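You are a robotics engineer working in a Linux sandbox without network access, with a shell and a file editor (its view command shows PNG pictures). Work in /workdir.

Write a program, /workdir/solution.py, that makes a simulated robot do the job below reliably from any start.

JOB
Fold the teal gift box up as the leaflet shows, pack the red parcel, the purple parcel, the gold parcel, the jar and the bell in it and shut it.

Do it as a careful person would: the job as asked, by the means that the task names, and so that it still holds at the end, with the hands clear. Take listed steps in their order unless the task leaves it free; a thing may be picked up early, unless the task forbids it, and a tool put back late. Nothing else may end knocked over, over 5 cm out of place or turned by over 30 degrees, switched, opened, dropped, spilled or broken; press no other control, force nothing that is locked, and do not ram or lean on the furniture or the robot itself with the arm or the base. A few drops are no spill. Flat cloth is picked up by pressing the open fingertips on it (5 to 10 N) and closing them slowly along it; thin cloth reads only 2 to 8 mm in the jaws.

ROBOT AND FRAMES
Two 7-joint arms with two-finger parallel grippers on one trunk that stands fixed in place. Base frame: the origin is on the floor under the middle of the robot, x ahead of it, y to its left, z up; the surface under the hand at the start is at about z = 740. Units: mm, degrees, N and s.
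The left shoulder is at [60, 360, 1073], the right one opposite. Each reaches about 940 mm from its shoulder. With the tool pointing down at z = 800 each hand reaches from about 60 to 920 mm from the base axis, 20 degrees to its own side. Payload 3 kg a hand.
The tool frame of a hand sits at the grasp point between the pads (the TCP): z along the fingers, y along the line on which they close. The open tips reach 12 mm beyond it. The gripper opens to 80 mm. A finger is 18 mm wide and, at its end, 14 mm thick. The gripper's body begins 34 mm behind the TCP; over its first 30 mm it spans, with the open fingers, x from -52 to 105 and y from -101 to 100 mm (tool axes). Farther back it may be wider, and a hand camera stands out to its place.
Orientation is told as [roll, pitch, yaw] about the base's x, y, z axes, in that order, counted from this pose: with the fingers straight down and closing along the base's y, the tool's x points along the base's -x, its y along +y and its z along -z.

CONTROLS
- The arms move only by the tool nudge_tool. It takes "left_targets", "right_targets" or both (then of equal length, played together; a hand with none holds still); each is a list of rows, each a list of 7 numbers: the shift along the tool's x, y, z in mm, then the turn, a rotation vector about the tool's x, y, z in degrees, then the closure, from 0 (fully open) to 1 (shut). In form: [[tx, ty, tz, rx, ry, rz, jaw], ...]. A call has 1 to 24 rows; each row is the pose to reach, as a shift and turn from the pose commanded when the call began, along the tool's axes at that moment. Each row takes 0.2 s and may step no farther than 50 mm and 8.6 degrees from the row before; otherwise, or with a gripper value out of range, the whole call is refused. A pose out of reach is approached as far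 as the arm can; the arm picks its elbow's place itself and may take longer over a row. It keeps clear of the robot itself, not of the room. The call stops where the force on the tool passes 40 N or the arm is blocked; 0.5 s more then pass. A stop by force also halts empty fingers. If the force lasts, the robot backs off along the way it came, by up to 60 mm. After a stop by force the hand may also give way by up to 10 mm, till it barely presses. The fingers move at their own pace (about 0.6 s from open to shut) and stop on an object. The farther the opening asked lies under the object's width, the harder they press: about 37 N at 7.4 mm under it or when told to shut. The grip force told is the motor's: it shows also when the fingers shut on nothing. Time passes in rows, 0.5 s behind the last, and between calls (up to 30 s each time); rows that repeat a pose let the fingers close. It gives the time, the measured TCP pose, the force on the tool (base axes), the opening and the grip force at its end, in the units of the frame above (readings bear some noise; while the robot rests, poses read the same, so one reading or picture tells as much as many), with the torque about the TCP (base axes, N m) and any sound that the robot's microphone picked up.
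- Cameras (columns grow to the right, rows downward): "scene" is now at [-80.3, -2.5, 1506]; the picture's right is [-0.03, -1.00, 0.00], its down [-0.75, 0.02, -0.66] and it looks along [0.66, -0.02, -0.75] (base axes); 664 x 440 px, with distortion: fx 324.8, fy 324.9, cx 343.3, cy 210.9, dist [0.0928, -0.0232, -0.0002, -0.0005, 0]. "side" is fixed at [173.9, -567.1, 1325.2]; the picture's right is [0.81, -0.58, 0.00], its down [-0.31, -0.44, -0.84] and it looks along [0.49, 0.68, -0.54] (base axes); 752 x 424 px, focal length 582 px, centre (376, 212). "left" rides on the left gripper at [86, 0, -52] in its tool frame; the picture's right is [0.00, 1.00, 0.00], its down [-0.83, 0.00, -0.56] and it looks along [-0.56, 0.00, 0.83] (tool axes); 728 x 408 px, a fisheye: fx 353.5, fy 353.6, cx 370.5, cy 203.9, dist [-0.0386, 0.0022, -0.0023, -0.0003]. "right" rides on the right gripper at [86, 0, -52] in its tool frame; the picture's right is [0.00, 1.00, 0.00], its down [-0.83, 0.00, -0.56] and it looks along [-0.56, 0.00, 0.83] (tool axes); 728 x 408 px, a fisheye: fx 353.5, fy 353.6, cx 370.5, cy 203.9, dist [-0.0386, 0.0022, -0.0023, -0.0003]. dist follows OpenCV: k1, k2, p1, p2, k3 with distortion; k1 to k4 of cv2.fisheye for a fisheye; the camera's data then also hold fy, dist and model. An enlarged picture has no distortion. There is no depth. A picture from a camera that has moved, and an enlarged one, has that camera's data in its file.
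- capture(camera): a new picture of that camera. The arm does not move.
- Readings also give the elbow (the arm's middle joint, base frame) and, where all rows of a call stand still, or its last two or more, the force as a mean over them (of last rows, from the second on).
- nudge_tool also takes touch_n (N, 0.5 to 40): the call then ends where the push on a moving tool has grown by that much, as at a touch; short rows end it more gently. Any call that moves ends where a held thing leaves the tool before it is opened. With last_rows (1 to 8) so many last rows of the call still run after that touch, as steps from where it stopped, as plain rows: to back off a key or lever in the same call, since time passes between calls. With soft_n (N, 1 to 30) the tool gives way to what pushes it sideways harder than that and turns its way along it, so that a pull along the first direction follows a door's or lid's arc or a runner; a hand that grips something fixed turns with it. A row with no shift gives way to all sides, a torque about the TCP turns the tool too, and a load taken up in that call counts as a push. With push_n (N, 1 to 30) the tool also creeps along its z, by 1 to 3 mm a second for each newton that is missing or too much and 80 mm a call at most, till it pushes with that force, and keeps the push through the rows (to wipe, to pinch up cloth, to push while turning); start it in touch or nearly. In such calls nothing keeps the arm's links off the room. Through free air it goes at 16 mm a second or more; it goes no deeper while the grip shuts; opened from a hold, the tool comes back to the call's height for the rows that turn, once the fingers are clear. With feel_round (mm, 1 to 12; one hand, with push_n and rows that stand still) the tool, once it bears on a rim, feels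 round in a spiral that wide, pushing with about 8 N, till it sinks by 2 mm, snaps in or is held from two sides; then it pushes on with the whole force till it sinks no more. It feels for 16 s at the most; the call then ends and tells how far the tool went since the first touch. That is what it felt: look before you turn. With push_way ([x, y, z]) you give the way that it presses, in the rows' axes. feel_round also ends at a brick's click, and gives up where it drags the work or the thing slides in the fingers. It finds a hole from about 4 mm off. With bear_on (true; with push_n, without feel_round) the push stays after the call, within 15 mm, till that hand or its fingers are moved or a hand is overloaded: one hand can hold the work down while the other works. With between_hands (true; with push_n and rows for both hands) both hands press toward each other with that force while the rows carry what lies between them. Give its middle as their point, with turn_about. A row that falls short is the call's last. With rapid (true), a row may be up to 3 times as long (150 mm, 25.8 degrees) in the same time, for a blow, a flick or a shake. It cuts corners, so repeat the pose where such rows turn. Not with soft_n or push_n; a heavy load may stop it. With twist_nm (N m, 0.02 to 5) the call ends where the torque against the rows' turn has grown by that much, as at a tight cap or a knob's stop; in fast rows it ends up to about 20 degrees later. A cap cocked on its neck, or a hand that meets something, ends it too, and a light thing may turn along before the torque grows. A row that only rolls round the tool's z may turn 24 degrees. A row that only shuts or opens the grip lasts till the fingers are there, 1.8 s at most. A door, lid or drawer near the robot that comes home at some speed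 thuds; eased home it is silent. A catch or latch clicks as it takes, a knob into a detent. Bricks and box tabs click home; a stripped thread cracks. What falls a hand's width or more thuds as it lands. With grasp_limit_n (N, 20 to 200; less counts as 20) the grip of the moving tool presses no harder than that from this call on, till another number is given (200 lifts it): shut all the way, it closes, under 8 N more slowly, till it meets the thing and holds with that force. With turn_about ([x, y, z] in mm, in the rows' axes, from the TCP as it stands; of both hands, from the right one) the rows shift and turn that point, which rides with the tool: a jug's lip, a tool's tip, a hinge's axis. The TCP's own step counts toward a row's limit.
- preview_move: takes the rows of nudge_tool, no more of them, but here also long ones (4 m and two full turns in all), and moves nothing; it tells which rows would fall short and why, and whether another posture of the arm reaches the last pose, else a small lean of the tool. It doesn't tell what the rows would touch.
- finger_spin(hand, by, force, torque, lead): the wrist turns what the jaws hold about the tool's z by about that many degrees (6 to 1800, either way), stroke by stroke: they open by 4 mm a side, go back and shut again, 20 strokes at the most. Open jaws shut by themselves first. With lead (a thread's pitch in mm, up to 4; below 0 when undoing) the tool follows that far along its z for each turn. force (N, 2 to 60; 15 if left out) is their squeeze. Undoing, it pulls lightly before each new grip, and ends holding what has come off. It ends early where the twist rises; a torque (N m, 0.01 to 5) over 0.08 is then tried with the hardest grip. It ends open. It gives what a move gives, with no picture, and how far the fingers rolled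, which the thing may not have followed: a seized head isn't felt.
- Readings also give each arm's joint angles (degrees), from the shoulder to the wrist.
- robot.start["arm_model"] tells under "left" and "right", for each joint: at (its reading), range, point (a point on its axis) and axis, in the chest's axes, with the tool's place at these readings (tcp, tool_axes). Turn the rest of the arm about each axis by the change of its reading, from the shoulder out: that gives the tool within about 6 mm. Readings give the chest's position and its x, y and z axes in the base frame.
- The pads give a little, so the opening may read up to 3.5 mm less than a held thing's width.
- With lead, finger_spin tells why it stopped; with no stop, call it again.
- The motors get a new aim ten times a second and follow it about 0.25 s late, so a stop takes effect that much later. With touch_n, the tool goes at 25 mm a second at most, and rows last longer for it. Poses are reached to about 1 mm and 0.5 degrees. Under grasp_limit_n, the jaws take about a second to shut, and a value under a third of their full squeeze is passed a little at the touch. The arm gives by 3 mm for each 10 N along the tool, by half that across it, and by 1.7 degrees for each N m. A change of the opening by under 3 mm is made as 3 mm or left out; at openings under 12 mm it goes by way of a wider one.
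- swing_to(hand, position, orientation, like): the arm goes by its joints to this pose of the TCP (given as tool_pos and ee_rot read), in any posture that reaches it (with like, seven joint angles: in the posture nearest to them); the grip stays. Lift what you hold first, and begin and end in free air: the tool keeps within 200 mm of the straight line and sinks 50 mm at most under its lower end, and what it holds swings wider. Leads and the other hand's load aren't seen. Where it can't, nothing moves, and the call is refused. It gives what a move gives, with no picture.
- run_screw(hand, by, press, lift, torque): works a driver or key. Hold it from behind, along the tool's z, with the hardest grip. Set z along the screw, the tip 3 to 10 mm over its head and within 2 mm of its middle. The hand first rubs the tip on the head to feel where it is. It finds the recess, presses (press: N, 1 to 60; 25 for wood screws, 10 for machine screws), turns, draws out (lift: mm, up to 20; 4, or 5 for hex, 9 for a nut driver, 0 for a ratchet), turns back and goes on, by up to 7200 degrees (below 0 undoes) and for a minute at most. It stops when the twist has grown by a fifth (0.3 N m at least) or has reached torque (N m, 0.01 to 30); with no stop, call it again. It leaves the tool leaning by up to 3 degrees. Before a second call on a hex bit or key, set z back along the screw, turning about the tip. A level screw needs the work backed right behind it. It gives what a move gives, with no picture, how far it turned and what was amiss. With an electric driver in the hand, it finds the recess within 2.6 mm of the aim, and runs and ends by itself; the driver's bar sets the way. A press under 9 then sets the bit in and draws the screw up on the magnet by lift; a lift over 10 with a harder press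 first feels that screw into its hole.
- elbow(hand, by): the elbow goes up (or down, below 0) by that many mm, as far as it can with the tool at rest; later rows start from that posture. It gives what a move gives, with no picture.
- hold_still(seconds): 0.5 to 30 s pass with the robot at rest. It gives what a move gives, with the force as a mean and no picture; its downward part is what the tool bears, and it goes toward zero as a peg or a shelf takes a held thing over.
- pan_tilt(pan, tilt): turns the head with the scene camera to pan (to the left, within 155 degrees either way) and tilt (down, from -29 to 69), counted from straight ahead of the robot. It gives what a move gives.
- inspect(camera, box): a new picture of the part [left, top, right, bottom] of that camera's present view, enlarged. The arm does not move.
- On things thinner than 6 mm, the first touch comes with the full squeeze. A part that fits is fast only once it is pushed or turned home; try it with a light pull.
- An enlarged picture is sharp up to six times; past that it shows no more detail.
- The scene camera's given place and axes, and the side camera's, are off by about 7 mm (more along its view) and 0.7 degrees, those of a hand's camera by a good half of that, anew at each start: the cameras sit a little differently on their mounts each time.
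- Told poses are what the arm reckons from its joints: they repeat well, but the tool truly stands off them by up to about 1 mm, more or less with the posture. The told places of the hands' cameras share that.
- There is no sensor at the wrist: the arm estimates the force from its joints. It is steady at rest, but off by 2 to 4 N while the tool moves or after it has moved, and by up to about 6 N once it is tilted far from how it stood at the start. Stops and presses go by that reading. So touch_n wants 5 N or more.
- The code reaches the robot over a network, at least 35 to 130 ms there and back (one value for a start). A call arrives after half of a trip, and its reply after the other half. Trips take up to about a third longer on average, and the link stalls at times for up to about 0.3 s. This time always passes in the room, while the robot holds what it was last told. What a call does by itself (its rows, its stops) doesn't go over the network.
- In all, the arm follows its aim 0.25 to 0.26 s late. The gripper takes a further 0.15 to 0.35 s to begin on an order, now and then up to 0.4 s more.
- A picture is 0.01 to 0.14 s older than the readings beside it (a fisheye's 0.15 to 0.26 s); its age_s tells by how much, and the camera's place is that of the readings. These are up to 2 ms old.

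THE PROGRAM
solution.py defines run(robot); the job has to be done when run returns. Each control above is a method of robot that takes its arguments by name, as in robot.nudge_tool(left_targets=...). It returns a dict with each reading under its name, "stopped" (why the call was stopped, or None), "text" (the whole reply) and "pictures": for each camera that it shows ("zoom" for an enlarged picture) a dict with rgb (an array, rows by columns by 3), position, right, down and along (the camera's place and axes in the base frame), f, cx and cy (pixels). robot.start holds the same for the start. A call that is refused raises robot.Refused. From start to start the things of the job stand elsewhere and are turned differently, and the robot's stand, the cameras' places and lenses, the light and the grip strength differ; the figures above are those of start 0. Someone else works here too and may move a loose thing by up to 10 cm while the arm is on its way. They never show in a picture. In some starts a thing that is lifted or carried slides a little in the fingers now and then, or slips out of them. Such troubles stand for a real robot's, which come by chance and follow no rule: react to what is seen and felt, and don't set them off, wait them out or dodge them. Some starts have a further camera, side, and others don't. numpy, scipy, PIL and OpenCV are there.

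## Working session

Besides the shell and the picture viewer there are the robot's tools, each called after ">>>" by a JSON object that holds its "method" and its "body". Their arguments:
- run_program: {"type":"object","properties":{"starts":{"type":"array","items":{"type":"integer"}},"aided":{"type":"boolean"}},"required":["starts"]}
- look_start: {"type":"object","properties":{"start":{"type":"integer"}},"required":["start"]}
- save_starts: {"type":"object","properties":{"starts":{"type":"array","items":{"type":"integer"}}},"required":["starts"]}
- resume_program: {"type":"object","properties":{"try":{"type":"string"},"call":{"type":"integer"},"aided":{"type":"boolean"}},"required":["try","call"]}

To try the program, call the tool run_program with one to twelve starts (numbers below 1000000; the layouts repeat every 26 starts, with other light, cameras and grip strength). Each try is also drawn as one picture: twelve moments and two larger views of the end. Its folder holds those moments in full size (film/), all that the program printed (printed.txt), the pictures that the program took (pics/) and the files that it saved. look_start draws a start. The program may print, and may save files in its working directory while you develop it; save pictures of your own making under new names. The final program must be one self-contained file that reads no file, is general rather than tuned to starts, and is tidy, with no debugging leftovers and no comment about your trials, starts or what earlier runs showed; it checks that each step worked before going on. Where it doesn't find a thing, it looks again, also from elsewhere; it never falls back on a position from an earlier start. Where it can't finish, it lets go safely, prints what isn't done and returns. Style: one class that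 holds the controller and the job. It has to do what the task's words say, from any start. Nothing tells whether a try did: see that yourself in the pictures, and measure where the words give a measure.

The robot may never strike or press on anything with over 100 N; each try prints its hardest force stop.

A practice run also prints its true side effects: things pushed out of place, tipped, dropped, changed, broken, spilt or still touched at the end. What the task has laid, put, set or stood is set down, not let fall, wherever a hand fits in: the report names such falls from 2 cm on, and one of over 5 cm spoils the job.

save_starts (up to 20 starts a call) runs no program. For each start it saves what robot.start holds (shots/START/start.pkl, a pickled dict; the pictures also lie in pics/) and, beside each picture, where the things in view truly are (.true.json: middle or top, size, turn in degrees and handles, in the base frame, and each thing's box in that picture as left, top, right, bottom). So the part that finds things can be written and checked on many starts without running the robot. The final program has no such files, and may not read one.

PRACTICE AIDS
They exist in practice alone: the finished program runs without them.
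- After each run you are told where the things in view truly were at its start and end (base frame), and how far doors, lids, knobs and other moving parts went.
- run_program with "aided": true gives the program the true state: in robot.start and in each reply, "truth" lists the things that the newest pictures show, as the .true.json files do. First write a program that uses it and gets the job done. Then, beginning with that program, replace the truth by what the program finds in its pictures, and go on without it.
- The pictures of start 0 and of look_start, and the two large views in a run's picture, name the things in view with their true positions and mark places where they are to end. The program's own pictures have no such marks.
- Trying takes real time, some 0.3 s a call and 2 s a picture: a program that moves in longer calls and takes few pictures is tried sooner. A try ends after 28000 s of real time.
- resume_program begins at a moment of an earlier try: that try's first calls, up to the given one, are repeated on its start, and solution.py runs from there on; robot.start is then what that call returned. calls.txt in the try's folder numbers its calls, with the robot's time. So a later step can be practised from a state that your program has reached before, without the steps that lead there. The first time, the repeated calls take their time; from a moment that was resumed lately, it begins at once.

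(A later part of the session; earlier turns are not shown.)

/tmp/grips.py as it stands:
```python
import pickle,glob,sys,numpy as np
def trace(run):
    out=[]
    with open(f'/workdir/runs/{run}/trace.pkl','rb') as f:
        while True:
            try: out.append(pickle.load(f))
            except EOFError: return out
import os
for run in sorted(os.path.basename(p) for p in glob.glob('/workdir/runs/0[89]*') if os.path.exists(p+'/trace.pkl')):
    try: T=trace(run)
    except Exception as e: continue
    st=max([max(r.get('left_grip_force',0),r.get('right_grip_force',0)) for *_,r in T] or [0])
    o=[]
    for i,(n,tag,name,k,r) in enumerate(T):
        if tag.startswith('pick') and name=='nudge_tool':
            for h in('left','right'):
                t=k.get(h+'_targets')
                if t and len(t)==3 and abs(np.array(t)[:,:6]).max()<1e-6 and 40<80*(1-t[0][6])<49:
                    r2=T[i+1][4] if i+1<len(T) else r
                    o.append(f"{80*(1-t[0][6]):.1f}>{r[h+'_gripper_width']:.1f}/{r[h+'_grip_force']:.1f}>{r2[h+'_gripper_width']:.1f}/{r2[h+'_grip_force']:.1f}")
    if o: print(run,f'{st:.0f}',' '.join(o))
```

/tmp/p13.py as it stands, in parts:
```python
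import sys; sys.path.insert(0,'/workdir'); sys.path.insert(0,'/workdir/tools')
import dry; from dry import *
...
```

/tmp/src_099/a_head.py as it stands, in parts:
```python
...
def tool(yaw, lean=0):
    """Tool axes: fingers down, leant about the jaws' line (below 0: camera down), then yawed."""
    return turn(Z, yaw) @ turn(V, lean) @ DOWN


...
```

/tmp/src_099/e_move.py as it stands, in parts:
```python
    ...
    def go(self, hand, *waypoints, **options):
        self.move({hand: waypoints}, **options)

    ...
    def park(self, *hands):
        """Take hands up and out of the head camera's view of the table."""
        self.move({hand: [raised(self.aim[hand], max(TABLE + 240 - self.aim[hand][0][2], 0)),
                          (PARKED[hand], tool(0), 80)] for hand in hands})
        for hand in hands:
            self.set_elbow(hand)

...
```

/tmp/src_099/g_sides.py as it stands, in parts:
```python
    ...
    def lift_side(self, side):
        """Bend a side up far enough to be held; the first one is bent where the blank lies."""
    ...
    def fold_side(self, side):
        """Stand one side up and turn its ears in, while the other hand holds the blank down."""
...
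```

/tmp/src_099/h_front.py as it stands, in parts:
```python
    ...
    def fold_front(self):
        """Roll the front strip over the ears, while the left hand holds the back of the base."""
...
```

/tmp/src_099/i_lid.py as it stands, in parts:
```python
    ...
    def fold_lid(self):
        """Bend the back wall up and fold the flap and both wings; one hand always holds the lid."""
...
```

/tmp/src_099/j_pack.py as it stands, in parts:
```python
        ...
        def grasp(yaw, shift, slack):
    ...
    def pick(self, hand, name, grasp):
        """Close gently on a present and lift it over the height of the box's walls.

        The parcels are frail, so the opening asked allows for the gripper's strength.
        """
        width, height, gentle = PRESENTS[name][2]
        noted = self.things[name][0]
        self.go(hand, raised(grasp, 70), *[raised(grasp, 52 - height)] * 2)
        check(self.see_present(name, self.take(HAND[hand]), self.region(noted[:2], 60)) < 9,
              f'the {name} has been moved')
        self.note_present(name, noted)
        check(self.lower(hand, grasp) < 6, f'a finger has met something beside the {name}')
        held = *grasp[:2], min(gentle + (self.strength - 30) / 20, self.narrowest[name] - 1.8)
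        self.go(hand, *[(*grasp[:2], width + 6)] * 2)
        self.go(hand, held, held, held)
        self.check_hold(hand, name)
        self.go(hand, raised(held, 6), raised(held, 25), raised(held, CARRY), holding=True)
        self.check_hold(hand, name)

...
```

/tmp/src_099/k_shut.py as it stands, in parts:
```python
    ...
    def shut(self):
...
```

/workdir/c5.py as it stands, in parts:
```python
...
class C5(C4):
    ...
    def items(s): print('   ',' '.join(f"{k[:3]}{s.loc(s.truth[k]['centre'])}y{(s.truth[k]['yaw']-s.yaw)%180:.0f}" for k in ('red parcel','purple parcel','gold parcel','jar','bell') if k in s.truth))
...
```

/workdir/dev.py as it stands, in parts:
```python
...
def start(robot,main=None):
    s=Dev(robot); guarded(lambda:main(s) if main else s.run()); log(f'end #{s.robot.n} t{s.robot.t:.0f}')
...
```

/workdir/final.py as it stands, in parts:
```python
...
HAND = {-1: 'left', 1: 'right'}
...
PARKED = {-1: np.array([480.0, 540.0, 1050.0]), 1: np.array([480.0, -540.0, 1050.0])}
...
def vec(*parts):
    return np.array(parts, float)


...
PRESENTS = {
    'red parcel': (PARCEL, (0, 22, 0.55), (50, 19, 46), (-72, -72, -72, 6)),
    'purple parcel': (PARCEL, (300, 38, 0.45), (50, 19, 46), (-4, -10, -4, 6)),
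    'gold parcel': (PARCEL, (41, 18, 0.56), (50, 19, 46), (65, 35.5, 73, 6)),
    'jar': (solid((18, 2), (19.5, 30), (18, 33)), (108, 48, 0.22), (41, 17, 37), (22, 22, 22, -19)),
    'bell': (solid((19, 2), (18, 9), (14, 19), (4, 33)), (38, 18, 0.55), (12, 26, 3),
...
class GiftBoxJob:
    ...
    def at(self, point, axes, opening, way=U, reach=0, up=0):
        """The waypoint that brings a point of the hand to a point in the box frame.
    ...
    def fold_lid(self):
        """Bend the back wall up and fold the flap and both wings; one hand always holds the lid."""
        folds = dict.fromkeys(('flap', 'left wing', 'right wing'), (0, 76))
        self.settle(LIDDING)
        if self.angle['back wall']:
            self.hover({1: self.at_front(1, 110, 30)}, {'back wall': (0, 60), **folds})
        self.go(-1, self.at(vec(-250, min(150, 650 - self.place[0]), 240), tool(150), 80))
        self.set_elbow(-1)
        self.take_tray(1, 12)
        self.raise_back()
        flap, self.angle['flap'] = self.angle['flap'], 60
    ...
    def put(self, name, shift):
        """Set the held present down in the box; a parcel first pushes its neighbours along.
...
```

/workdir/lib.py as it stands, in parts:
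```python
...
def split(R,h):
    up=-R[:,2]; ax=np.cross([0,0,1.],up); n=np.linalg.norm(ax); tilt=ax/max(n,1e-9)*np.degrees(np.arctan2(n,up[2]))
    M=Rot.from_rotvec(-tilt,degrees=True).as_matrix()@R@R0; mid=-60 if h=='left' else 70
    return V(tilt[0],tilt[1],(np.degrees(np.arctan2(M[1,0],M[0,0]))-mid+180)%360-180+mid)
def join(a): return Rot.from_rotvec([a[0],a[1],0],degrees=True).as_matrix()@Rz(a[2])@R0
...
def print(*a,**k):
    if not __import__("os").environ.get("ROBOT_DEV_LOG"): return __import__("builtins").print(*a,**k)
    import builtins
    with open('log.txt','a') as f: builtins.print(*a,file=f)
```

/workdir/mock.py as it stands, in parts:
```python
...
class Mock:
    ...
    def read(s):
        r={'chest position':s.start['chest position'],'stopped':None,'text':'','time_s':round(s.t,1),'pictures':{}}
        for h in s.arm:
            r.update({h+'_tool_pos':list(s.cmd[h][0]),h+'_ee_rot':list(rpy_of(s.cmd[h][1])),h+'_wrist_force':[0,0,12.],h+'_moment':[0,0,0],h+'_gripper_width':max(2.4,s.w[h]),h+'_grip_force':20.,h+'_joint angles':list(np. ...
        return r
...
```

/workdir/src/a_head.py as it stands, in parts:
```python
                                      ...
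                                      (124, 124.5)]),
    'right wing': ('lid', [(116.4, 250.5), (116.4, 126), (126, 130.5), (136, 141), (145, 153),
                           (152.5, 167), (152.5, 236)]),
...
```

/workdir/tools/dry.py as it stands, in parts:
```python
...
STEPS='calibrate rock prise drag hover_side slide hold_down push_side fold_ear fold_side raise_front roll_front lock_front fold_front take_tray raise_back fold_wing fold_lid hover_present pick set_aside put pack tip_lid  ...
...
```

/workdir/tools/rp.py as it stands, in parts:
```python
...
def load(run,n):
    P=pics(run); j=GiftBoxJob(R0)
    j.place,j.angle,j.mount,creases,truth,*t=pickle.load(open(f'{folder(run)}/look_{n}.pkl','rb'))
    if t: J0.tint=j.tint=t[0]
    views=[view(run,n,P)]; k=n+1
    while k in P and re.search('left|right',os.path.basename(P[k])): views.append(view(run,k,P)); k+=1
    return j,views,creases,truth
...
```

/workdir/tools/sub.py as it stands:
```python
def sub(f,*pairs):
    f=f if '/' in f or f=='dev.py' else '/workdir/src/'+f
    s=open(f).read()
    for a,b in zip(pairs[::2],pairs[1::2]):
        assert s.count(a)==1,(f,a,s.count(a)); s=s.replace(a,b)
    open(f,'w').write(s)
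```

```bash
cd /workdir; python - <<'E'
import sys; sys.path.insert(0,'/workdir/tools')
from sub import sub
sub('j_pack.py',"""        The parcels are frail, so the opening asked allows for the gripper's strength.
""","""        The parcels are frail: the jaws close under the lowest force limit, and only as far as
        suits the gripper's strength.
""","""        self.go(hand, *[(*grasp[:2], width + 6)] * 2)
""","""        self.go(hand, *[(*grasp[:2], width + 6)] * 2, grasp_limit_n=20)
""")
sub('e_move.py','''        """Take hands up and out of the head camera's view of the table."""
''','''        """Take hands up and out of the head camera's view of the table; lift their force limit."""
''',"""                          (PARKED[hand], tool(0), 80)] for hand in hands})
""","""                          (PARKED[hand], tool(0), 80)] for hand in hands}, grasp_limit_n=200)
""")
E
python tools/build.py; ls shots/13 shots/13/pics; cat /tmp/p13.py | head -40; cat tools/dry.py
```

```text
shots/13:
pics
start.pkl

shots/13/pics:
000_left.json
000_left.png
000_left.true.json
000_right.json
000_right.png
000_right.true.json
000_scene.json
000_scene.png
000_scene.true.json
000_side.json
000_side.png
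000_side.true.json
import sys; sys.path.insert(0,'/workdir'); sys.path.insert(0,'/workdir/tools')
import dry; from dry import *
final.print=lambda *a:None
np.set_printoptions(precision=0,suppress=True,linewidth=200)
class D(Dry):
    def path_to(s,g,h,sd):
        p=super().path_to(g,h,sd); print('path',h,sd,s.place,g)
        if np.linalg.norm(g-s.place)>40:
            for q in p[:0]: print('  ',q,'own',s.stretch(h,sd*SIDE_U,0,q).round(),'other',s.stretch(-h,sd*SIDE_U,0,q).round(),{k:round(99-v[0]) for k,v in s.crowding(s.rim[1][s.rim[3]],[q],99).items() if v[0]>60})
        return p
j=D(int(sys.argv[1])); j.run(); print(j.notes); print({k:v[0] for k,v in j.things.items()})
"""Dry run of final.py on the kinematic mock: reach, joint margins, arm gap, clearance per step."""
import sys; sys.path.insert(0,'/workdir')
import final, pickle, json, glob, numpy as np, inspect, collections
from final import *
from mock import Mock
final.check=lambda c,t:None
class M(Mock):
    def nudge_tool(s,**k):
        for h in ('left','right'):
            t=k.get(h+'_targets')
            if t:
                assert len(t)<=24; p=np.zeros(3); r=Rotation.identity()
                for x in t:
                    q=Rotation.from_rotvec(x[3:6],degrees=True)
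                    assert np.linalg.norm(np.array(x[:3])-p)<50 and np.degrees((r.inv()*q).magnitude())<8.6,(s.tag,x); p=np.array(x[:3]); r=q
        return super().nudge_tool(**k)
    def hold_still(s,seconds): s.t+=seconds; return s.read()
STEPS='calibrate rock prise drag hover_side slide hold_down push_side fold_ear fold_side raise_front roll_front lock_front fold_front take_tray raise_back fold_wing fold_lid hover_present pick set_aside put pack tip_lid enter_wings tuck_flap lid_is_shut settle run'.split()
class Dry(GiftBoxJob):
    def __init__(s,n):
        s.n=n; super().__init__(M(n,quiet=True)); s.clear=collections.defaultdict(lambda:(999,'')); s.target=None; s.notes=[]
        s.T={t['name']:t for f in glob.glob(f'/workdir/shots/{n}/pics/*.true.json') for t in json.load(open(f))['things']}
    def take(s,camera,points=None): return s.as_view(camera,s.robot.start['pictures'][camera])
    def calibrate(s):
        b=s.T['teal gift box']; s.balance('scene'); s.balance('left'); s.overview=s.take('scene'); vs=[s.take(c) for c in ('scene','left','right')]
        s.place=s.search_box(vs[0],[vec(*b['centre'][:2],b['yaw'])]); s.fit(vs,[],[24,18,12,8,6,4,3,3],True)
        s.find_blank=lambda:None; s.balance=s.take; s.fit=lambda *a,**k:None; m={k:v.copy() for k,v in s.mount.items()}
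        super().calibrate(); s.mount=m
    def see_present(s,name,view,region):
        if name not in s.things: t=s.T[name]; s.note_present(name,vec(*t['centre'][:2],t['yaw']))
        if view['camera']!='scene': s.target=name
        return 0
    def look(s,c=None): return 0
    def lock_front(s): s.clicks=2; super().lock_front()
    def match_box(s,*a): s.support={0:-abs(s.angle['lid']-s.lid)}; s.angle['lid']=s.lid
    lid=0
    def tuck_flap(s): super().tuck_flap(); s.lid=92
    def rock(s,h,sd): super().rock(h,sd); s.angle[f'{HAND[sd]} side']=16; s.floor[h]=1
    def best_place(s,zone,**a):
        p=super().best_place(zone,**a)
        if p is not s.place and s.angle['left side']>36: s.notes.append(f'{"RFLPS"[[id(x["zone"]) for x in (SIDING,FRONTING,LIDDING,PACKING,SHUTTING)].index(id(zone))]}{p[:2+(p[2]!=-90)].astype(int)}m{s.zm(zone,[p]):.0f}')
        return p
    def zm(s,zone,places): return 99-max(c.max() for c in s.crowding(zone,places,99).values())
    def path_to(s,g,h,sd):
        p=super().path_to(g,h,sd)
        if np.linalg.norm(g-s.place)>40: s.notes.append(f'path m{s.zm(s.rim[1][s.rim[3]],p):.0f}')
        return p
    def set_aside(s,n,h,*a): super().set_aside(n,h,*a); s.notes.append(f'{HAND[h][0]}>{n[:4]}{s.things[n][0][:2].astype(int)}'); s.target=None
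    def nudge(s,rows,**k):
        names=[f.function for f in inspect.stack(0)]; tag=next(n for n in names if n in STEPS); s.robot.tag=tag
        for name in s.things:
            if name==s.target or (name in [*BOX,*s.packed] and tag not in('pick','set_aside','hover_present')): continue
            others=[o for o in s.things if o!=name]
            c=min(s.clearance(s.hand_points(*w),others).min() for row in rows.values() for w in row)
            s.clear[tag]=min(s.clear[tag],(round(c),name.split()[0]))
        super().nudge(rows,**k)
def one(n):
    j=Dry(n); j.run(); out=[f'{n} t{j.robot.t:.0f} sw{j.robot.swings} edge {j.edge:.0f} '+' '.join(j.notes)]
    by=collections.defaultdict(list)
    for l in j.robot.log: by[l[0]].append(l)
    for tag,L in by.items():
        g=min(l[1] for l in L); e=max(l[2] for l in L); lim=min(l[3] for l in L); dq=max(l[4] for l in L); c=j.clear[tag]
        bad=[x for x,ok in ((f'gap{g}',g>8),(f'err{e}',e<2),(f'{lim[1]}:{lim[0]}',lim[0]>2),(f'dq{dq}',dq<32),(f'{c[1]}{c[0]}',c[0]>5)) if not ok]
        if bad: out.append(f'{tag}[{" ".join(bad)}]')
    return ' '.join(out)
if __name__=='__main__':
    from multiprocessing import Pool
    final.print=lambda *a:None
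    ns=[int(a) for a in sys.argv[1:]] or range(26)
    with Pool(2) as p:
        for o in p.imap(one,ns): print(o,flush=True)
```

View /workdir/runs/098_start13/film.png

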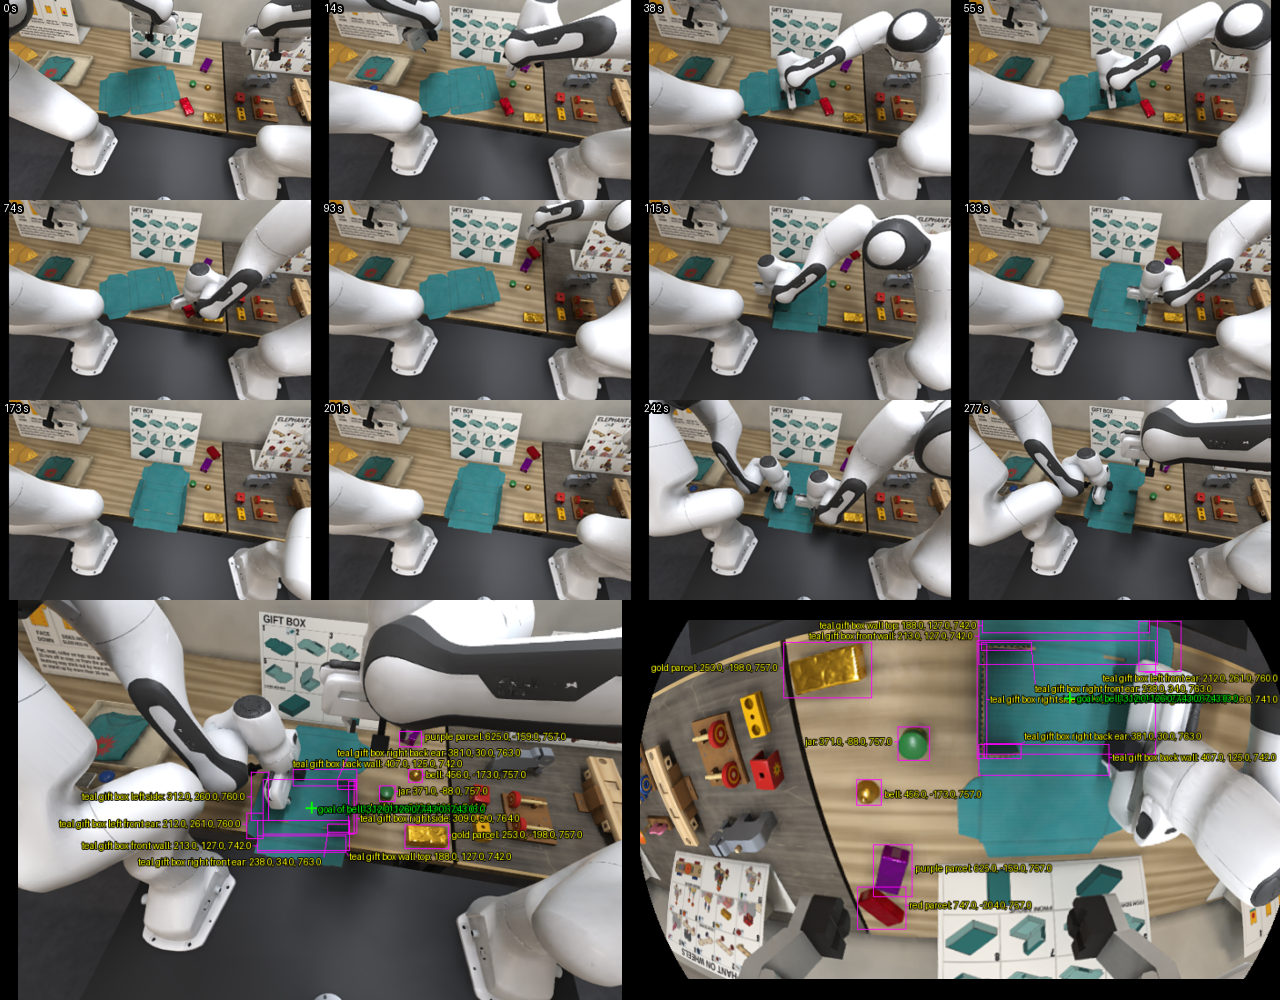

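```bash
cd /workdir; export OMP_NUM_THREADS=1 OPENBLAS_NUM_THREADS=1; cat mock.py; time python tools/dry.py 13; python /tmp/p13.py 13
```

```text
"""Kinematic stand-in for the robot: reports reach, joint margins and arm-arm gap."""
from arm import *
import copy,builtins
class Refused(Exception): pass
class Mock:
    Refused=Refused
    def __init__(s,n=0,state=None,quiet=False):
        s.start=pickle.load(open(f'/workdir/shots/{n}/start.pkl','rb')); st=state or s.start
        s.arm={h:Arm(s.start['arm_model'][h],np.array(s.start['chest position'])) for h in ('left','right')}
        for a in s.arm.values(): a.rng[3,0]=np.radians(29)
        s.q={h:np.radians(st[h+'_joint angles']) for h in s.arm}; s.w={h:st[h+'_gripper_width'] for h in s.arm}
        s.cmd={h:(np.array(st[h+'_tool_pos']),rot(st[h+'_ee_rot'])) for h in s.arm}; s.t=0; s.swings=0; s.log=[]; s.quiet=quiet; s.tag=''
        s.start={**s.start,**s.read(),'pictures':s.start['pictures']}
    def read(s):
        r={'chest position':s.start['chest position'],'stopped':None,'text':'','time_s':round(s.t,1),'pictures':{}}
        for h in s.arm:
            r.update({h+'_tool_pos':list(s.cmd[h][0]),h+'_ee_rot':list(rpy_of(s.cmd[h][1])),h+'_wrist_force':[0,0,12.],h+'_moment':[0,0,0],h+'_gripper_width':max(2.4,s.w[h]),h+'_grip_force':20.,h+'_joint angles':list(np.degrees(s.q[h])),h+'_elbow':list(s.arm[h].fk(s.q[h])[2][3])})
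        return r
    def gap(s): return gap(balls(s.arm['left'].rods(s.q['left'],IN['left'])),balls(s.arm['right'].rods(s.q['right'],IN['right'])))
    def nudge_tool(s,left_targets=None,right_targets=None,**k):
        T={h:t for h,t in (('left',left_targets),('right',right_targets)) if t}; c0=dict(s.cmd); g=999; err=0; lim=(999,''); dq=0
        for i in range(len(next(iter(T.values())))):
            for h,t in T.items():
                p0,R0_=c0[h]; p=p0+R0_@np.array(t[i][:3]); R=R0_@Rot.from_rotvec(t[i][3:6],degrees=True).as_matrix()
                q,e=s.arm[h].ik(s.q[h],p,R); dq=max(dq,np.degrees(abs(q-s.q[h])).max()); s.q[h]=q; s.cmd[h]=(p,R); s.w[h]=80*(1-t[i][6]); err=max(err,e)
                m=np.degrees(np.minimum(q-s.arm[h].rng[:,0],s.arm[h].rng[:,1]-q)); lim=min(lim,(round(m.min()),f'{h[0]}j{m.argmin()+1}'))
            g=min(g,s.gap()); s.t+=.2
        s.t+=.6; s.log.append((s.tag,round(g),round(err),lim,round(dq)))
        if not s.quiet: builtins.print(f'   mock {len(s.log)} {"".join(h[0] for h in T)} gap {g:.0f} err {err:.0f} lim {lim} dq {dq:.0f}')
        return s.read()
    def swing_to(s,hand,position,orientation,like):
        p,R=np.array(position,float),rot(orientation); a=s.arm[hand]; q,e=a.ik(np.radians(like),p,R); s.swings+=1
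        for _ in range(25):
            n=s.null(hand,q); d=n@(np.radians(like)-q)
            if abs(d)<0.01: break
            q,e=a.ik(np.clip(q+n*np.clip(d*0.7,-.25,.25),*a.rng.T),p,R)
        s.q[hand]=q; s.cmd[hand]=(p,R); s.t+=2
        return s.read()
    def null(s,h,q):
        t,R,P,A=s.arm[h].fk(q); return np.linalg.svd(np.vstack([np.cross(A,t-P).T/1000,A.T]))[2][-1]
    def swivel(s,h):
        t,R,P,A=s.arm[h].fk(s.q[h]); S=np.array([60,-360*IN[h],1073.]); ax=P[4]-S; ax/=np.linalg.norm(ax); e=P[3]-S; side=np.cross(ax,[0,0,1.]); side/=np.linalg.norm(side)
        return np.degrees(np.arctan2(IN[h]*e@side,e@np.cross(side,ax)))
    def __getattr__(s,n): return lambda **k:s.read()
IN={'left':-1,'right':1}
def state(run,i):
    f=open(run+'/trace.pkl','rb'); L=[]
    try:
        while 1: L.append(pickle.load(f))
    except EOFError: pass
    return L[i-1][2]
NAMES='upper elbow fore bar wrist link flange hand body1 body2 cam black fingers'.split()
def closest(m):
    A=m.arm['left'].rods(m.q['left'],-1); B=m.arm['right'].rods(m.q['right'],1)
    L=sorted((round(gap(balls([a]),balls([b]))),NAMES[i],NAMES[j]) for i,a in enumerate(A) for j,b in enumerate(B))
    return ' '.join(f'{a}-{b}:{g}' for g,a,b in L[:3])
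13 t746 sw42 edge 208 R[ 297  144 -120]m-16 r>red [ 748 -204] R[ 297  144 -120]m-6 r>jar[ 352 -132] R[ 297  144 -120]m1 path m9 R[ 297  144 -120]m1 F[317 168]m16 l>gold[ 568 -180] S[377 192]m15 settle[err266 rj2:0] hover_side[err12 rj7:0 dq39] rock[err35 rj2:0] prise[err6 rj7:0] pick[leaflet5] drag[err71 rj5:0 dq80] fold_side[err12 rj7:0] push_side[gap3 err39 rj7:0 dq40] fold_ear[err57 rj7:0] fold_front[rj4:0] fold_lid[err85 rj1:0 dq42] fold_wing[err151 lj5:0 dq84]
path 1 -1.0 [394. 174.  19.] [ 298.  144. -120.]
path 1 1.0 [ 290.  131. -120.] [ 298.  144. -120.]
path 1 1.0 [ 300.  148. -120.] [318. 168. -90.]
['R[ 297  144 -120]m-16', 'r>red [ 748 -204]', 'R[ 297  144 -120]m-6', 'r>jar[ 352 -132]', 'R[ 297  144 -120]m1', 'path m9', 'R[ 297  144 -120]m1', 'F[317 168]m16', 'l>gold[ 568 -180]', 'S[377 192]m15']
{'left side': array([ 208., 1001.,    0.]), 'leaflet': array([834., 136.,  -1.]), 'red parcel': array([324., 240.,   0.]), 'purple parcel': array([324., 182.,   0.]), 'gold parcel': array([324.,  95.,   0.]), 'jar': array([299., 146.,   0.]), 'bell': array([348., 146.,   0.]), 'left wall': array([318., 290., -90.]), 'right wall': array([318.,  46., -90.]), 'front wall': array([247., 168., -90.]), 'back wall': array([403., 168., -90.]), 'lid': array([483., 168., -90.])}
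real	0m23.583s
user	0m22.526s
sys	0m0.967s
```

```bash
cd /workdir; export OMP_NUM_THREADS=1 OPENBLAS_NUM_THREADS=1; (python tools/dry.py > /tmp/dry_base.txt 2>&1 &); cat arm.py; cut -c1-200 runs/098_start13/log.txt | tail -32; python - <<'E'
import pickle
s=pickle.load(open('/workdir/shots/13/start.pkl','rb')); print(s['arm_model']['left']['range'],s['arm_model']['right']['range'])
E
```

```text
from lib import *
class Arm:
    def __init__(s,m,chest):
        s.at=np.radians(m['at']); s.rng=np.radians(m['range']); s.pt=np.array(m['point'])+chest; s.ax=np.array(m['axis']); s.ax/=np.linalg.norm(s.ax,axis=1)[:,None]
        s.tcp=np.array(m['tcp'])+chest; s.R=Rot.from_matrix(np.array(m['tool_axes']).T).as_matrix()
        s.K=[np.array([[0,-a[2],a[1]],[a[2],0,-a[0]],[-a[1],a[0],0]]) for a in s.ax]
    def fk(s,q):
        R=np.eye(3); t=np.zeros(3); P=[]; A=[]
        for i in range(7):
            P.append(R@s.pt[i]+t); A.append(R@s.ax[i]); d=q[i]-s.at[i]; K=s.K[i]
            Ri=np.eye(3)+np.sin(d)*K+(1-np.cos(d))*K@K
            t=t+R@(s.pt[i]-Ri@s.pt[i]); R=R@Ri
        return R@s.tcp+t,R@s.R,np.array(P),np.array(A)
    def ik(s,q,p,R,pull=0.0,home=None):
        q=q.copy()
        for it in range(60):
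            t,Rt,P,A=s.fk(q)
            e=np.r_[(p-t)/1000,Rot.from_matrix(R@Rt.T).as_rotvec()*0.3]
            n=np.linalg.norm(e)
            if n<3e-4: break
            J=np.vstack([np.cross(A,t-P).T/1000,A.T*0.3]); e*=min(1,0.04/n)
            Ji=J.T@np.linalg.inv(J@J.T+1e-4*np.eye(6))
            dq=Ji@e
            for _ in range(2):
                stuck=((q<=s.rng[:,0]+1e-6)&(dq<0))|((q>=s.rng[:,1]-1e-6)&(dq>0))
                if not stuck.any(): break
                J=J*~stuck; dq=J.T@np.linalg.solve(J@J.T+1e-3*np.eye(6),e)
            if pull: dq+=(np.eye(7)-Ji@J)@(home-q)*pull*min(1,n/0.04)
            q=np.clip(q+dq,s.rng[:,0],s.rng[:,1])
        return q,n*1000
    def rods(s,q,inward):
        t,R,P,A=s.fk(q); W=P[4]; f=A[4]*np.sign(A[4]@(W-P[3])); sd=A[5]*inward; z=R[:,2]; x=R[:,0]; y=R[:,1]
        return [(P[0],P[2],65),(P[3]-55*A[3],P[3]+55*A[3],60),(W-350*f,W-190*f,58),(W-180*f+55*sd,W+95*sd,38),(W-5*sd,W+80*sd,52),(W,t-207*z,52),
                (t-250*z,t-150*z,47),(t-128*z-55*y,t-128*z+55*y,42),(t-62*z-78*y,t-62*z+78*y,30),(t-92*z-75*y,t-92*z+75*y,33),
                (t-60*z+90*x,t-100*z+30*x,22),(t-60*z-36*x,t-60*z-36*x,25),(t-10*z-48*y,t-10*z+48*y,20)]
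def balls(rods):
    C=[];r=[]
    for a,b,q in rods:
        n=int(np.linalg.norm(b-a)/25)+2; C.append(np.linspace(a,b,n)); r+=[q]*n
    return np.vstack(C),np.array(r)
def gap(A,B):
    return (np.linalg.norm(A[0][:,None]-B[0][None],axis=2)-A[1][:,None]-B[1][None]).min()
#111 t168 fold_side 1
  #114 look (319 99 -91) d(0 0 -0) sh0.90 err(-0.8 0.6 0.1) LS57/58 RS59/59
  place (312 120 -90) margin 15 edge 207
  #118 look (318 99 -91) d(-0 -0 0) sh0.66 err(-1.0 0.3 0.2) RS56/59
  #121 conf (318 99 -91) d(0 0 0) sh0.70 err(-0.9 0.5 0.2) 
  #129 look (312 125 -91) d(-0 -1 -1) sh0.91 err(-1.5 0.9 -0.6) LS57/58 RS59/59
  stay (312 125 -91) margin 16 edge 207
#133 set_elbow:620 REFUSED it found no way there; nothing moved
  #135 look (312 125 -91) d(0 0 0) sh0.73 err(-1.2 0.9 -0.5) RS58/59
  #139 conf (312 125 -91) d(0 -0 -0) sh0.65 err(-1.1 0.9 -0.6) 
  #143 conf (312 125 -91) d(0 -0 -0) sh0.62 err(-1.2 0.9 -0.5) 
  #161 fold_side:1050 STOP  short by 15.0 mm and 0.0 degrees)
!! fold_side: a pose is out of reach
  #162 back_off:642 STOP  short by 18.0 mm and 0.0 degrees)
#163 t265 fold_side 1
  #164 park:629 STOP  short by 36.0 mm and 0.0 degrees)
!! fold_side: a pose is out of reach
  #165 back_off:642 STOP  short by 19.0 mm and 0.0 degrees)
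#166 t270 fold_side 1
  #167 park:629 STOP  short by 36.0 mm and 0.0 degrees)
!! fold_side: a pose is out of reach
  #168 back_off:642 STOP  short by 19.0 mm and 0.0 degrees)
#168 t272 fold_side 1
  #169 park:629 STOP  short by 36.0 mm and 0.0 degrees)
!! fold_side: a pose is out of reach
  #170 back_off:642 STOP  short by 19.0 mm and 0.0 degrees)
#170 t275 park -1 1
  #171 park:629 STOP  short by 36.0 mm and 0.0 degrees)
!! park: a pose is out of reach
  #172 back_off:642 STOP  short by 19.0 mm and 0.0 degrees)
!! Not done: fold the right side and its ears; fold the left side and its ears; fold and lock the front wall; fold the back wall, flap and wings; pack the presents; shut the box
end #172 t277
[[-164.0, 164.0], [-99.0, 99.0], [-164.0, 164.0], [6.0, 174.0], [-164.0, 164.0], [-33.0, 179.0], [-209.0, 119.0]] [[-164.0, 164.0], [-99.0, 99.0], [-164.0, 164.0], [6.0, 174.0], [-164.0, 164.0], [-33.0, 179.0], [-209.0, 119.0]]
```

```bash
cd /workdir; grep -E "^#(13[0-9]|14[0-3]|16[0-9]) " runs/098_start13/full.txt | cut -c1-190; python - <<'E'
exec(open('/tmp/grips.py').read().split('import os')[0])
T=trace('098_start13')
for n,tag,name,k,r in T:
    if n in (161,164): print(r['text'][:900])
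E
```

```text
#131 t205 station:719 L(-77 10 122) F(0 -1 1) w50.0 g0 q(20 -14 17 173 42 19 -94) R(175 10 132) F(-2 -1 1) w0.0 g32 q(1 -1 49 155 2 26 49) LS57 RS59 LB0 RB0 LF-0 RF0 BW0 FW0 WT-0
#132 t207 set_elbow:620 R(175 10 132) F(-1 -1 0) w0.0 g32 q(-45 31 87 151 -53 40 87) LS57 RS59 LB0 RB0 LF-0 RF0 BW-0 FW0 WT-0
#133 set_elbow:620 REFUSED it found no way there; nothing moved
#134 t210 set_elbow:620 L(-77 10 122) F(1 1 1) w50.0 g0 q(76 -23 -65 174 -38 17 -41) LS57 RS59 LB0 RB0 LF-0 RF0 BW-0 FW0 WT-0
#138 t212 hold_down:971 L(-56 16 68) F(1 -1 2) w50.0 g0 q(141 -11 -119 171 -14 -0 -55) LS57 BW0 RS59 LB0 FW0 RB0 LF-0 RF0 WT-0
#142 t216 hold_down:973 L(-56 16 16) F(-0 1 29) w50.0 g0 q(156 -29 -148 155 -98 5 12) LS57 BW0 LB0 RS59 FW0 LF-0 RB0 WT-0 RF0
#160 t260 push_side:1000 R(145 -21 119) F(-1 -1 -1) w0.0 g20 q(40 2 16 155 -1 23 58) LS57 BW0 RS92 LB0 RF89 FW0 LF-0 RB88 WT-0
#161 t261 fold_side:1050 L(-56 16 61) F(1 0 0) w50.0 g0 q(137 -20 -127 164 -68 6 -15) LS57 RS92 BW0 LB0 RF89 FW0 RB88 LF-0 WT-0
#162 t262 back_off:642 L(-56 16 62) F(1 0 0) w58.0 g0 q(136 -19 -126 165 -67 6 -16) LS57 RS92 BW0 LB0 RF89 RB88 FW0 LF-0 WT-0
#163 t265 back_off:642 R(145 -20 239) F(-2 -0 -1) w8.0 g0 q(40 -16 16 151 6 45 52) LS57 BW0 LB0 FW0 LF-0 WT-0 RB88 RF89 RS92
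#163 t265 fold_side 1
#164 t266 park:629 L(-56 16 62) F(1 0 0) w58.0 g0 q(136 -19 -126 165 -67 6 -16) R(145 -20 239) F(-2 -0 -1) w8.0 g0 q(40 -16 16 151 6 45 52) LS57 BW0 LB0 FW0 LF-0 WT-0 RB88 RF89 RS92
#165 t267 back_off:642 L(-56 16 62) F(1 0 1) w65.9 g0 q(136 -19 -126 165 -67 6 -16) LS57 BW0 LB0 FW0 LF-0 WT-0 RB88 RF89 RS92
#166 t270 back_off:642 R(145 -20 359) F(-1 0 1) w16.0 g0 q(40 -26 14 140 7 65 51) LS57 BW0 LB0 FW0 LF-0 WT-0 RB88 RF89 RS92
#166 t270 fold_side 1
#167 t270 park:629 L(-56 16 62) F(1 0 1) w65.9 g0 q(136 -19 -126 165 -67 6 -16) R(145 -20 359) F(-1 0 1) w16.0 g0 q(40 -26 14 140 7 65 51) LS57 BW0 LB0 FW0 LF-0 WT-0 RB88 RF89 RS92
#168 t272 back_off:642 L(-56 16 62) F(1 0 1) w73.9 g0 q(136 -19 -126 165 -67 6 -16) LS57 BW0 LB0 FW0 LF-0 WT-0 RB88 RF89 RS92
#168 t272 fold_side 1
#169 t273 park:629 L(-56 16 62) F(1 0 0) w73.9 g0 q(136 -19 -126 165 -67 6 -16) R(145 -20 359) F(-1 0 1) w80.0 g0 q(40 -26 14 140 7 65 51) LS57 BW0 LB0 FW0 LF-0 WT-0 RB88 RF89 RS92
time_s: 260.8
left_tool_pos: [328.7, 181.0, 800.6]
left_ee_rot: [-0.1, -9.9, -90.5]
left_wrist_force: [0.3, -1.2, 0.5]
left_moment: [0.05, 0.13, 0.11]
left_gripper_width: 50.0
left_grip_force: 0.0
left_joint angles: [136.8, -19.6, -126.9, 164.4, -67.6, 6.1, -15.0]
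left_elbow: [215.9, 415.9, 1354.0]
left hand out of reach, approached as far as the arm can: row 2 (row 2: the arm would meet the robot's body; short by 15.0 mm and 0.0 degrees)
right_tool_pos: [290.2, -20.0, 858.9]
right_ee_rot: [0.1, 0.0, -0.6]
right_wrist_force: [-0.2, 1.0, 0.0]
right_moment: [-0.4, 0.11, 0.0]
right_gripper_width: 0.0
right_grip_force: 20.6
right_joint angles: [39.5, 2.3, 16.1, 154.4, -1.5, 23.3, 57.6]
right_elbow: [116.2, -283.8, 1386.1]
left joints allow a turn about the tool's z of: [180.0, -10.0]
chest position: [0.1, -0.2, 1072.9]
chest axes: [[1.0, 0.0001, -0.0002], [-0.0001, 1.0, 0.0001], [0.0002, -0.
time_s: 265.6
left_tool_pos: [328.3, 181.1, 801.6]
left_ee_rot: [-0.1, -9.9, -90.5]
left_wrist_force: [0.1, -0.7, 0.5]
left_moment: [0.02, 0.11, 0.02]
left_gripper_width: 58.0
left_grip_force: 0.0
left_joint angles: [136.1, -19.4, -126.0, 164.6, -66.9, 6.2, -15.6]
left_elbow: [215.1, 417.0, 1355.0]
left hand out of reach, approached as far as the arm can: row 1 (row 1: the arm would meet the robot's body; short by 36.0 mm and 0.0 degrees)
right_tool_pos: [290.4, -19.7, 979.0]
right_ee_rot: [0.1, 0.0, -0.6]
right_wrist_force: [0.0, 1.7, -1.3]
right_moment: [-0.33, 0.12, -0.1]
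right_gripper_width: 8.0
right_grip_force: 0.1
right_joint angles: [40.5, -16.4, 15.8, 150.8, 6.3, 45.1, 51.8]
right_elbow: [34.8, -352.0, 1398.9]
left joints allow a turn about the tool's z of: [120.0, 0.0]
right joints allow a turn about the tool's z of: [70.0, -270.0]
chest position: [-0.0, -0.1, 1072.9]
chest axe
```

```bash
sleep 240; cut -c1-330 /tmp/dry_base.txt
```

```text
0 t629 sw36 edge 409 R[484 216]m16 path m19 R[484 216]m16 P[489 184]m19 push_side[gap8]
1 t692 sw33 edge 463 R[523 256]m-11 r>red [640 -96] R[523 256]m18 path m17 R[523 256]m18 L[508 192]m-19 r>purp[580 -12] P[543 208]m15 r>gold[676 -84] pick[lid5] set_aside[lid4] push_side[gap8] fold_ear[purple2]
2 t606 sw33 edge 360 R[489 216]m18 path m20 R[489 216]m18 push_side[gap8]
3 t610 sw34 edge 315 R[439 248]m15 path m27 R[439 248]m15 push_side[gap6]
4 t659 sw38 edge 409 R[469 320]m12 path m40 R[469 320]m12 L[454 336]m17 P[559 232]m4 push_side[gap8]
5 t615 sw34 edge 410 R[489 264]m16 path m22 R[489 264]m16 prise[bell4] push_side[gap8]
6 t650 sw36 edge 409 R[479 248]m16 path m18 R[479 248]m16 P[524 168]m15 r>gold[ 640 -132] push_side[gap8]
7 t629 sw37 edge 517 R[577 208]m18 path m27 P[597 152]m39 r>gold[ 784 -168] push_side[gap8]
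8 t644 sw36 edge 463 R[523 232]m18 path m23 R[523 232]m18 P[543 152]m17 r>bell[ 784 -168] push_side[gap8]
9 t632 sw37 edge 418 R[488 256]m18 path m17 R[488 256]m18 P[523 160]m18 push_side[gap8]
10 t604 sw33 edge 409 R[489 200]m18 path m24 R[489 200]m18 push_side[gap8]
11 t644 sw35 edge 463 R[523 232]m15 path m25 R[523 232]m15 P[543 200]m18 r>gold[ 664 -108] push_side[gap8] pick[jar1]
12 t701 sw39 edge 405 R[465 328]m15 path m55 R[465 328]m15 L[450 312]m15 P[485 272]m16 r>gold[604 -36] r>jar[ 640 -108] push_side[gap8]
13 t746 sw42 edge 208 R[ 297  144 -120]m-16 r>red [ 748 -204] R[ 297  144 -120]m-6 r>jar[ 352 -132] R[ 297  144 -120]m1 path m9 R[ 297  144 -120]m1 F[317 168]m16 l>gold[ 568 -180] S[377 192]m15 settle[err266 rj2:0] hover_side[err12 rj7:0 dq39] rock[err35 rj2:0] prise[err6 rj7:0] pick[leaflet5] drag[err71 rj5:0 dq80] fold_side[er
14 t611 sw33 edge 405 R[490 200]m17 path m28 R[490 200]m17 push_side[gap8]
15 t653 sw37 edge 463 R[523 288]m13 path m18 R[523 288]m13 L[508 280]m13 P[553 232]m14 push_side[gap8]
16 t619 sw33 edge 364 R[479 280]m14 path m20 R[479 280]m14 push_side[gap8]
17 t650 sw38 edge 463 R[523 152]m-0 path m-4 F[523 256]m16 path m16 L[508 232]m15 P[543 152]m25 push_side[gap8] fold_wing[left4]
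18 t627 sw35 edge 463 R[523 192]m16 path m17 L[523 256]m16 P[543 232]m20 push_side[gap8] fold_wing[left4]
19 t696 sw38 edge 521 R[580 200]m-13 r>purp[ 688 -120] R[580 200]m-4 r>bell[ 676 -216] R[580 200]m16 path m44 R[580 200]m16 L[565 208]m14 P[600 184]m17 prise[red5] push_side[gap8]
20 t735 sw41 edge 562 R[621 192]m-13 r>red [ 736 -132] R[621 192]m19 path m54 R[621 192]m19 L[606 112]m-3 r>red [ 640 -108] L[606 112]m13 P[641 152]m43 r>gold[ 736 -120] S[631 216]m99 push_side[gap8] tuck_flap[gap3]
21 t646 sw37 edge 455 R[514 224]m-6 path m-7 R[514 224]m-6 L[499 232]m7 P[534 184]m14 settle[dq34] push_side[gap8]
22 t584 sw31 edge 409 R[489 192]m29 path m31 push_side[gap8]
23 t626 sw36 edge 413 R[488 224]m14 path m39 R[488 224]m14 P[493 192]m20 push_side[gap8]
24 t628 sw37 edge 409 R[489 200]m17 path m28 R[489 200]m17 L[489 232]m16 push_side[gap8]
25 t638 sw37 edge 360 R[455 328]m18 path m27 R[455 328]m18 P[510 216]m18 push_side[gap8]
```

```bash
cd /workdir; cat > /tmp/feas.py <<'E'
import sys; sys.path.insert(0,'/workdir'); sys.path.insert(0,'/workdir/tools')
import dry; from dry import *
final.print=lambda *a:None
class F(Dry):
    def settle(s,stage): s.park(*HAND)
    def search_presents(s): pass
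def stage(name,place,cls=F):
    j=cls(13); j.place=vec(*place); j.edge=208; j.table_end=-250
    A=j.angle
    if name in('lift1',): A['left side']=58; j.lift_side(1)
    if name=='side1': A['left side']=A['right side']=58; j.fold_side(1)
    if name=='side-1': A['left side']=A['right side']=58; j.fold_side(-1)
    if name=='front': j.fold_front()
    if name=='lid': j.fold_lid()
    if name=='shut': A.update({'back wall':40,'flap':60,'left wing':52,'right wing':52}); j.park(*HAND); j.shut()
    if name=='put':
        j.park(*HAND); j.aim[1]=(*j.aim[1][:2],46)
        for n in PRESENTS: j.put(n,0); j.go(1,j.at(vec(230,-10,130),tool(120),60))
    by=collections.defaultdict(list); out=[]
    for l in j.robot.log: by[l[0]].append(l)
    for tag,L in by.items():
        g=min(l[1] for l in L); e=max(l[2] for l in L); lim=min(l[3] for l in L); dq=max(l[4] for l in L)
        bad=[x for x,ok in ((f'gap{g}',g>5),(f'err{e}',e<2),(f'{lim[1]}:{lim[0]}',lim[0]>4),(f'dq{dq}',dq<28)) if not ok]
        if bad: out.append(f'{tag}[{" ".join(bad)}]')
    return f'{name} {place} '+' '.join(out)
def job(a): return stage(*a)
dry.STEPS.append('stage')
def scan(jobs):
    from multiprocessing import Pool
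    with Pool(2) as p:
        for o in p.imap(job,jobs): print(o,flush=True)
if __name__=='__main__':
    scan(eval(sys.argv[1]))
E
export OMP_NUM_THREADS=1 OPENBLAS_NUM_THREADS=1; time python /tmp/feas.py "[(n,p) for n in ('lift1','side1','side-1','front') for p in [(312,125,-90),(312,80,-90),(312,40,-90),(310,125,-100),(305,125,-110),(298,144,-120),(320,100,-120),(320,130,-135)]]"
```

```text
lift1 (312, 125, -90) 
lift1 (312, 80, -90) 
lift1 (312, 40, -90) hover_side[dq32]
lift1 (310, 125, -100) rock[rj7:0] prise[rj7:0 dq31]
lift1 (305, 125, -110) hover_side[err68 rj7:0] rock[err82 rj2:0 dq52] prise[rj7:0 dq54]
lift1 (298, 144, -120) hover_side[err13 rj7:0 dq29] rock[err37 rj2:0] prise[err7 rj7:0]
lift1 (320, 100, -120) hover_side[err30 rj7:0] rock[err47 rj2:0 dq34] prise[err20 rj7:0 dq33]
lift1 (320, 130, -135) hover_side[rj7:0 dq28] rock[rj7:0]
side1 (312, 125, -90) fold_side[lj4:0 dq37]
side1 (312, 80, -90) fold_side[lj4:2]
side1 (312, 40, -90) push_side[gap4]
side1 (310, 125, -100) fold_side[lj4:2 dq28] push_side[rj7:0 dq29] fold_ear[rj7:0 dq42]
side1 (305, 125, -110) fold_side[err9 rj5:0] push_side[err56 rj5:0] fold_ear[err74 rj5:0 dq87]
side1 (298, 144, -120) fold_side[err11 rj7:0] push_side[err38 rj7:0] fold_ear[err56 rj7:0]
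side1 (320, 100, -120) fold_side[err4 rj5:0] push_side[err17 rj5:0] fold_ear[err67 rj5:0 dq75]
side1 (320, 130, -135) fold_side[rj4:2] push_side[rj7:0] fold_ear[rj7:0]
side-1 (312, 125, -90) fold_side[lj4:0] push_side[gap4 lj4:2] fold_ear[lj4:0]
side-1 (312, 80, -90) fold_side[lj4:0] push_side[gap4 lj4:3] fold_ear[lj4:0 dq33]
side-1 (312, 40, -90) fold_side[lj4:1] push_side[gap4] fold_ear[lj4:2]
side-1 (310, 125, -100) fold_side[lj4:0] push_side[gap4 dq40] fold_ear[lj4:1 dq42]
side-1 (305, 125, -110) fold_side[lj4:4] push_side[gap4 dq32] fold_ear[dq30]
side-1 (298, 144, -120) push_side[gap3 dq41]
side-1 (320, 100, -120) push_side[gap4]
side-1 (320, 130, -135) 
front (312, 125, -90) fold_front[rj4:0]
front (312, 80, -90) fold_front[rj4:0]
front (312, 40, -90) fold_front[err13 rj2:0 dq29] raise_front[rj7:0 dq28] roll_front[rj6:0] lock_front[err18 rj6:0 dq30]
front (310, 125, -100) fold_front[rj4:0]
front (305, 125, -110) fold_front[rj4:0]
front (298, 144, -120) fold_front[rj4:0]
front (320, 100, -120) fold_front[rj4:0]
front (320, 130, -135) fold_front[rj4:2 dq33]
real	0m14.512s
user	0m27.612s
sys	0m0.145s
```

```bash
cd /workdir; export OMP_NUM_THREADS=1 OPENBLAS_NUM_THREADS=1; python /tmp/feas.py "[('front',(x,y,a)) for x in (312,) for y in (125,145,165,185) for a in (-75,-90,-105,-120)]+[('lid',(x,y,a)) for x in (317,) for y in (130,170,210,250) for a in (-75,-90,-105,-120)]+[(n,(x,y,-90)) for n in('put','shut') for x in (317,350,380) for y in (100,150,200,250)]"
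```

```text
front (312, 125, -75) fold_front[err4 lj2:0 dq47]
front (312, 125, -90) fold_front[rj4:0]
front (312, 125, -105) fold_front[rj4:0]
front (312, 125, -120) fold_front[rj4:0]
front (312, 145, -75) fold_front[err3 lj2:0 dq43]
front (312, 145, -90) fold_front[rj4:0]
front (312, 145, -105) fold_front[rj4:0 dq28]
front (312, 145, -120) fold_front[rj4:0 dq34]
front (312, 165, -75) fold_front[err2 lj4:0 dq38]
front (312, 165, -90) fold_front[rj4:0]
front (312, 165, -105) fold_front[rj4:0 dq38]
front (312, 165, -120) fold_front[rj4:1 dq40]
front (312, 185, -75) fold_front[lj4:0 dq30]
front (312, 185, -90) fold_front[rj4:1]
front (312, 185, -105) fold_front[rj4:1 dq32]
front (312, 185, -120) fold_front[rj4:2 dq33]
lid (317, 130, -75) fold_lid[lj1:0 dq66] raise_back[err12 lj2:0 dq72] fold_wing[lj5:0 dq51]
lid (317, 130, -90) fold_lid[rj1:0 dq53] fold_wing[err128 lj5:0 dq34]
lid (317, 130, -105) fold_lid[err4 rj1:0 dq70] fold_wing[err130 rj1:0 dq41]
lid (317, 130, -120) fold_lid[rj2:0] fold_wing[err66 rj2:0 dq37]
lid (317, 170, -75) fold_lid[lj1:0 dq57] raise_back[err20 lj2:0 dq94] fold_wing[err2 lj5:0 dq41]
lid (317, 170, -90) fold_lid[err86 rj1:0 dq43] fold_wing[err152 lj5:0 dq84]
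lid (317, 170, -105) fold_lid[err90 rj1:0 dq31] fold_wing[err153 rj1:0 dq37]
lid (317, 170, -120) fold_lid[err46 rj1:0 dq48] fold_wing[err157 rj1:0 dq86]
lid (317, 210, -75) fold_lid[err135 lj2:0] raise_back[err111 lj1:0 dq70] fold_wing[lj5:0 dq68]
lid (317, 210, -90) fold_lid[lj4:3 dq34] fold_wing[lj5:0 dq44]
lid (317, 210, -105) fold_lid[err116 rj1:0] fold_wing[err177 rj1:0 dq50]
lid (317, 210, -120) fold_lid[err8 rj1:0 dq53] fold_wing[err77 rj2:0 dq47]
lid (317, 250, -75) fold_lid[err112 lj2:0] raise_back[err48 lj2:0 dq76] fold_wing[lj5:0 dq56]
lid (317, 250, -90) fold_lid[dq29] fold_wing[lj5:0 dq49]
lid (317, 250, -105) fold_lid[err144 rj1:0] fold_wing[err202 rj1:0 dq83]
lid (317, 250, -120) fold_lid[err40 rj1:0 dq28] fold_wing[err80 rj1:0 dq84]
put (317, 100, -90) stage[dq34] put[rj4:3 dq29]
put (317, 150, -90) stage[dq34] put[dq32]
put (317, 200, -90) stage[dq33]
put (317, 250, -90) 
put (350, 100, -90) stage[dq31] put[dq34]
put (350, 150, -90) stage[dq29]
put (350, 200, -90) 
put (350, 250, -90) 
put (380, 100, -90) stage[dq31]
put (380, 150, -90) 
put (380, 200, -90) 
put (380, 250, -90) 
shut (317, 100, -90) lid_is_shut[rj4:0] settle[rj4:3] tip_lid[rj4:0 dq60] enter_wings[err2 rj1:0] tuck_flap[lj4:2]
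shut (317, 150, -90) lid_is_shut[rj4:1] tip_lid[rj4:3] enter_wings[lj4:1] tuck_flap[lj4:1]
shut (317, 200, -90) lid_is_shut[rj4:4] enter_wings[lj4:0] tuck_flap[lj4:1]
shut (317, 250, -90) tip_lid[gap-33] enter_wings[lj4:0] tuck_flap[lj4:2]
shut (350, 100, -90) lid_is_shut[rj4:1] tip_lid[rj4:0 dq43]
shut (350, 150, -90) lid_is_shut[rj4:4]
shut (350, 200, -90) 
shut (350, 250, -90) tip_lid[gap-9]
shut (380, 100, -90) lid_is_shut[rj4:4] tip_lid[rj4:2]
shut (380, 150, -90) 
shut (380, 200, -90) 
shut (380, 250, -90) 
```

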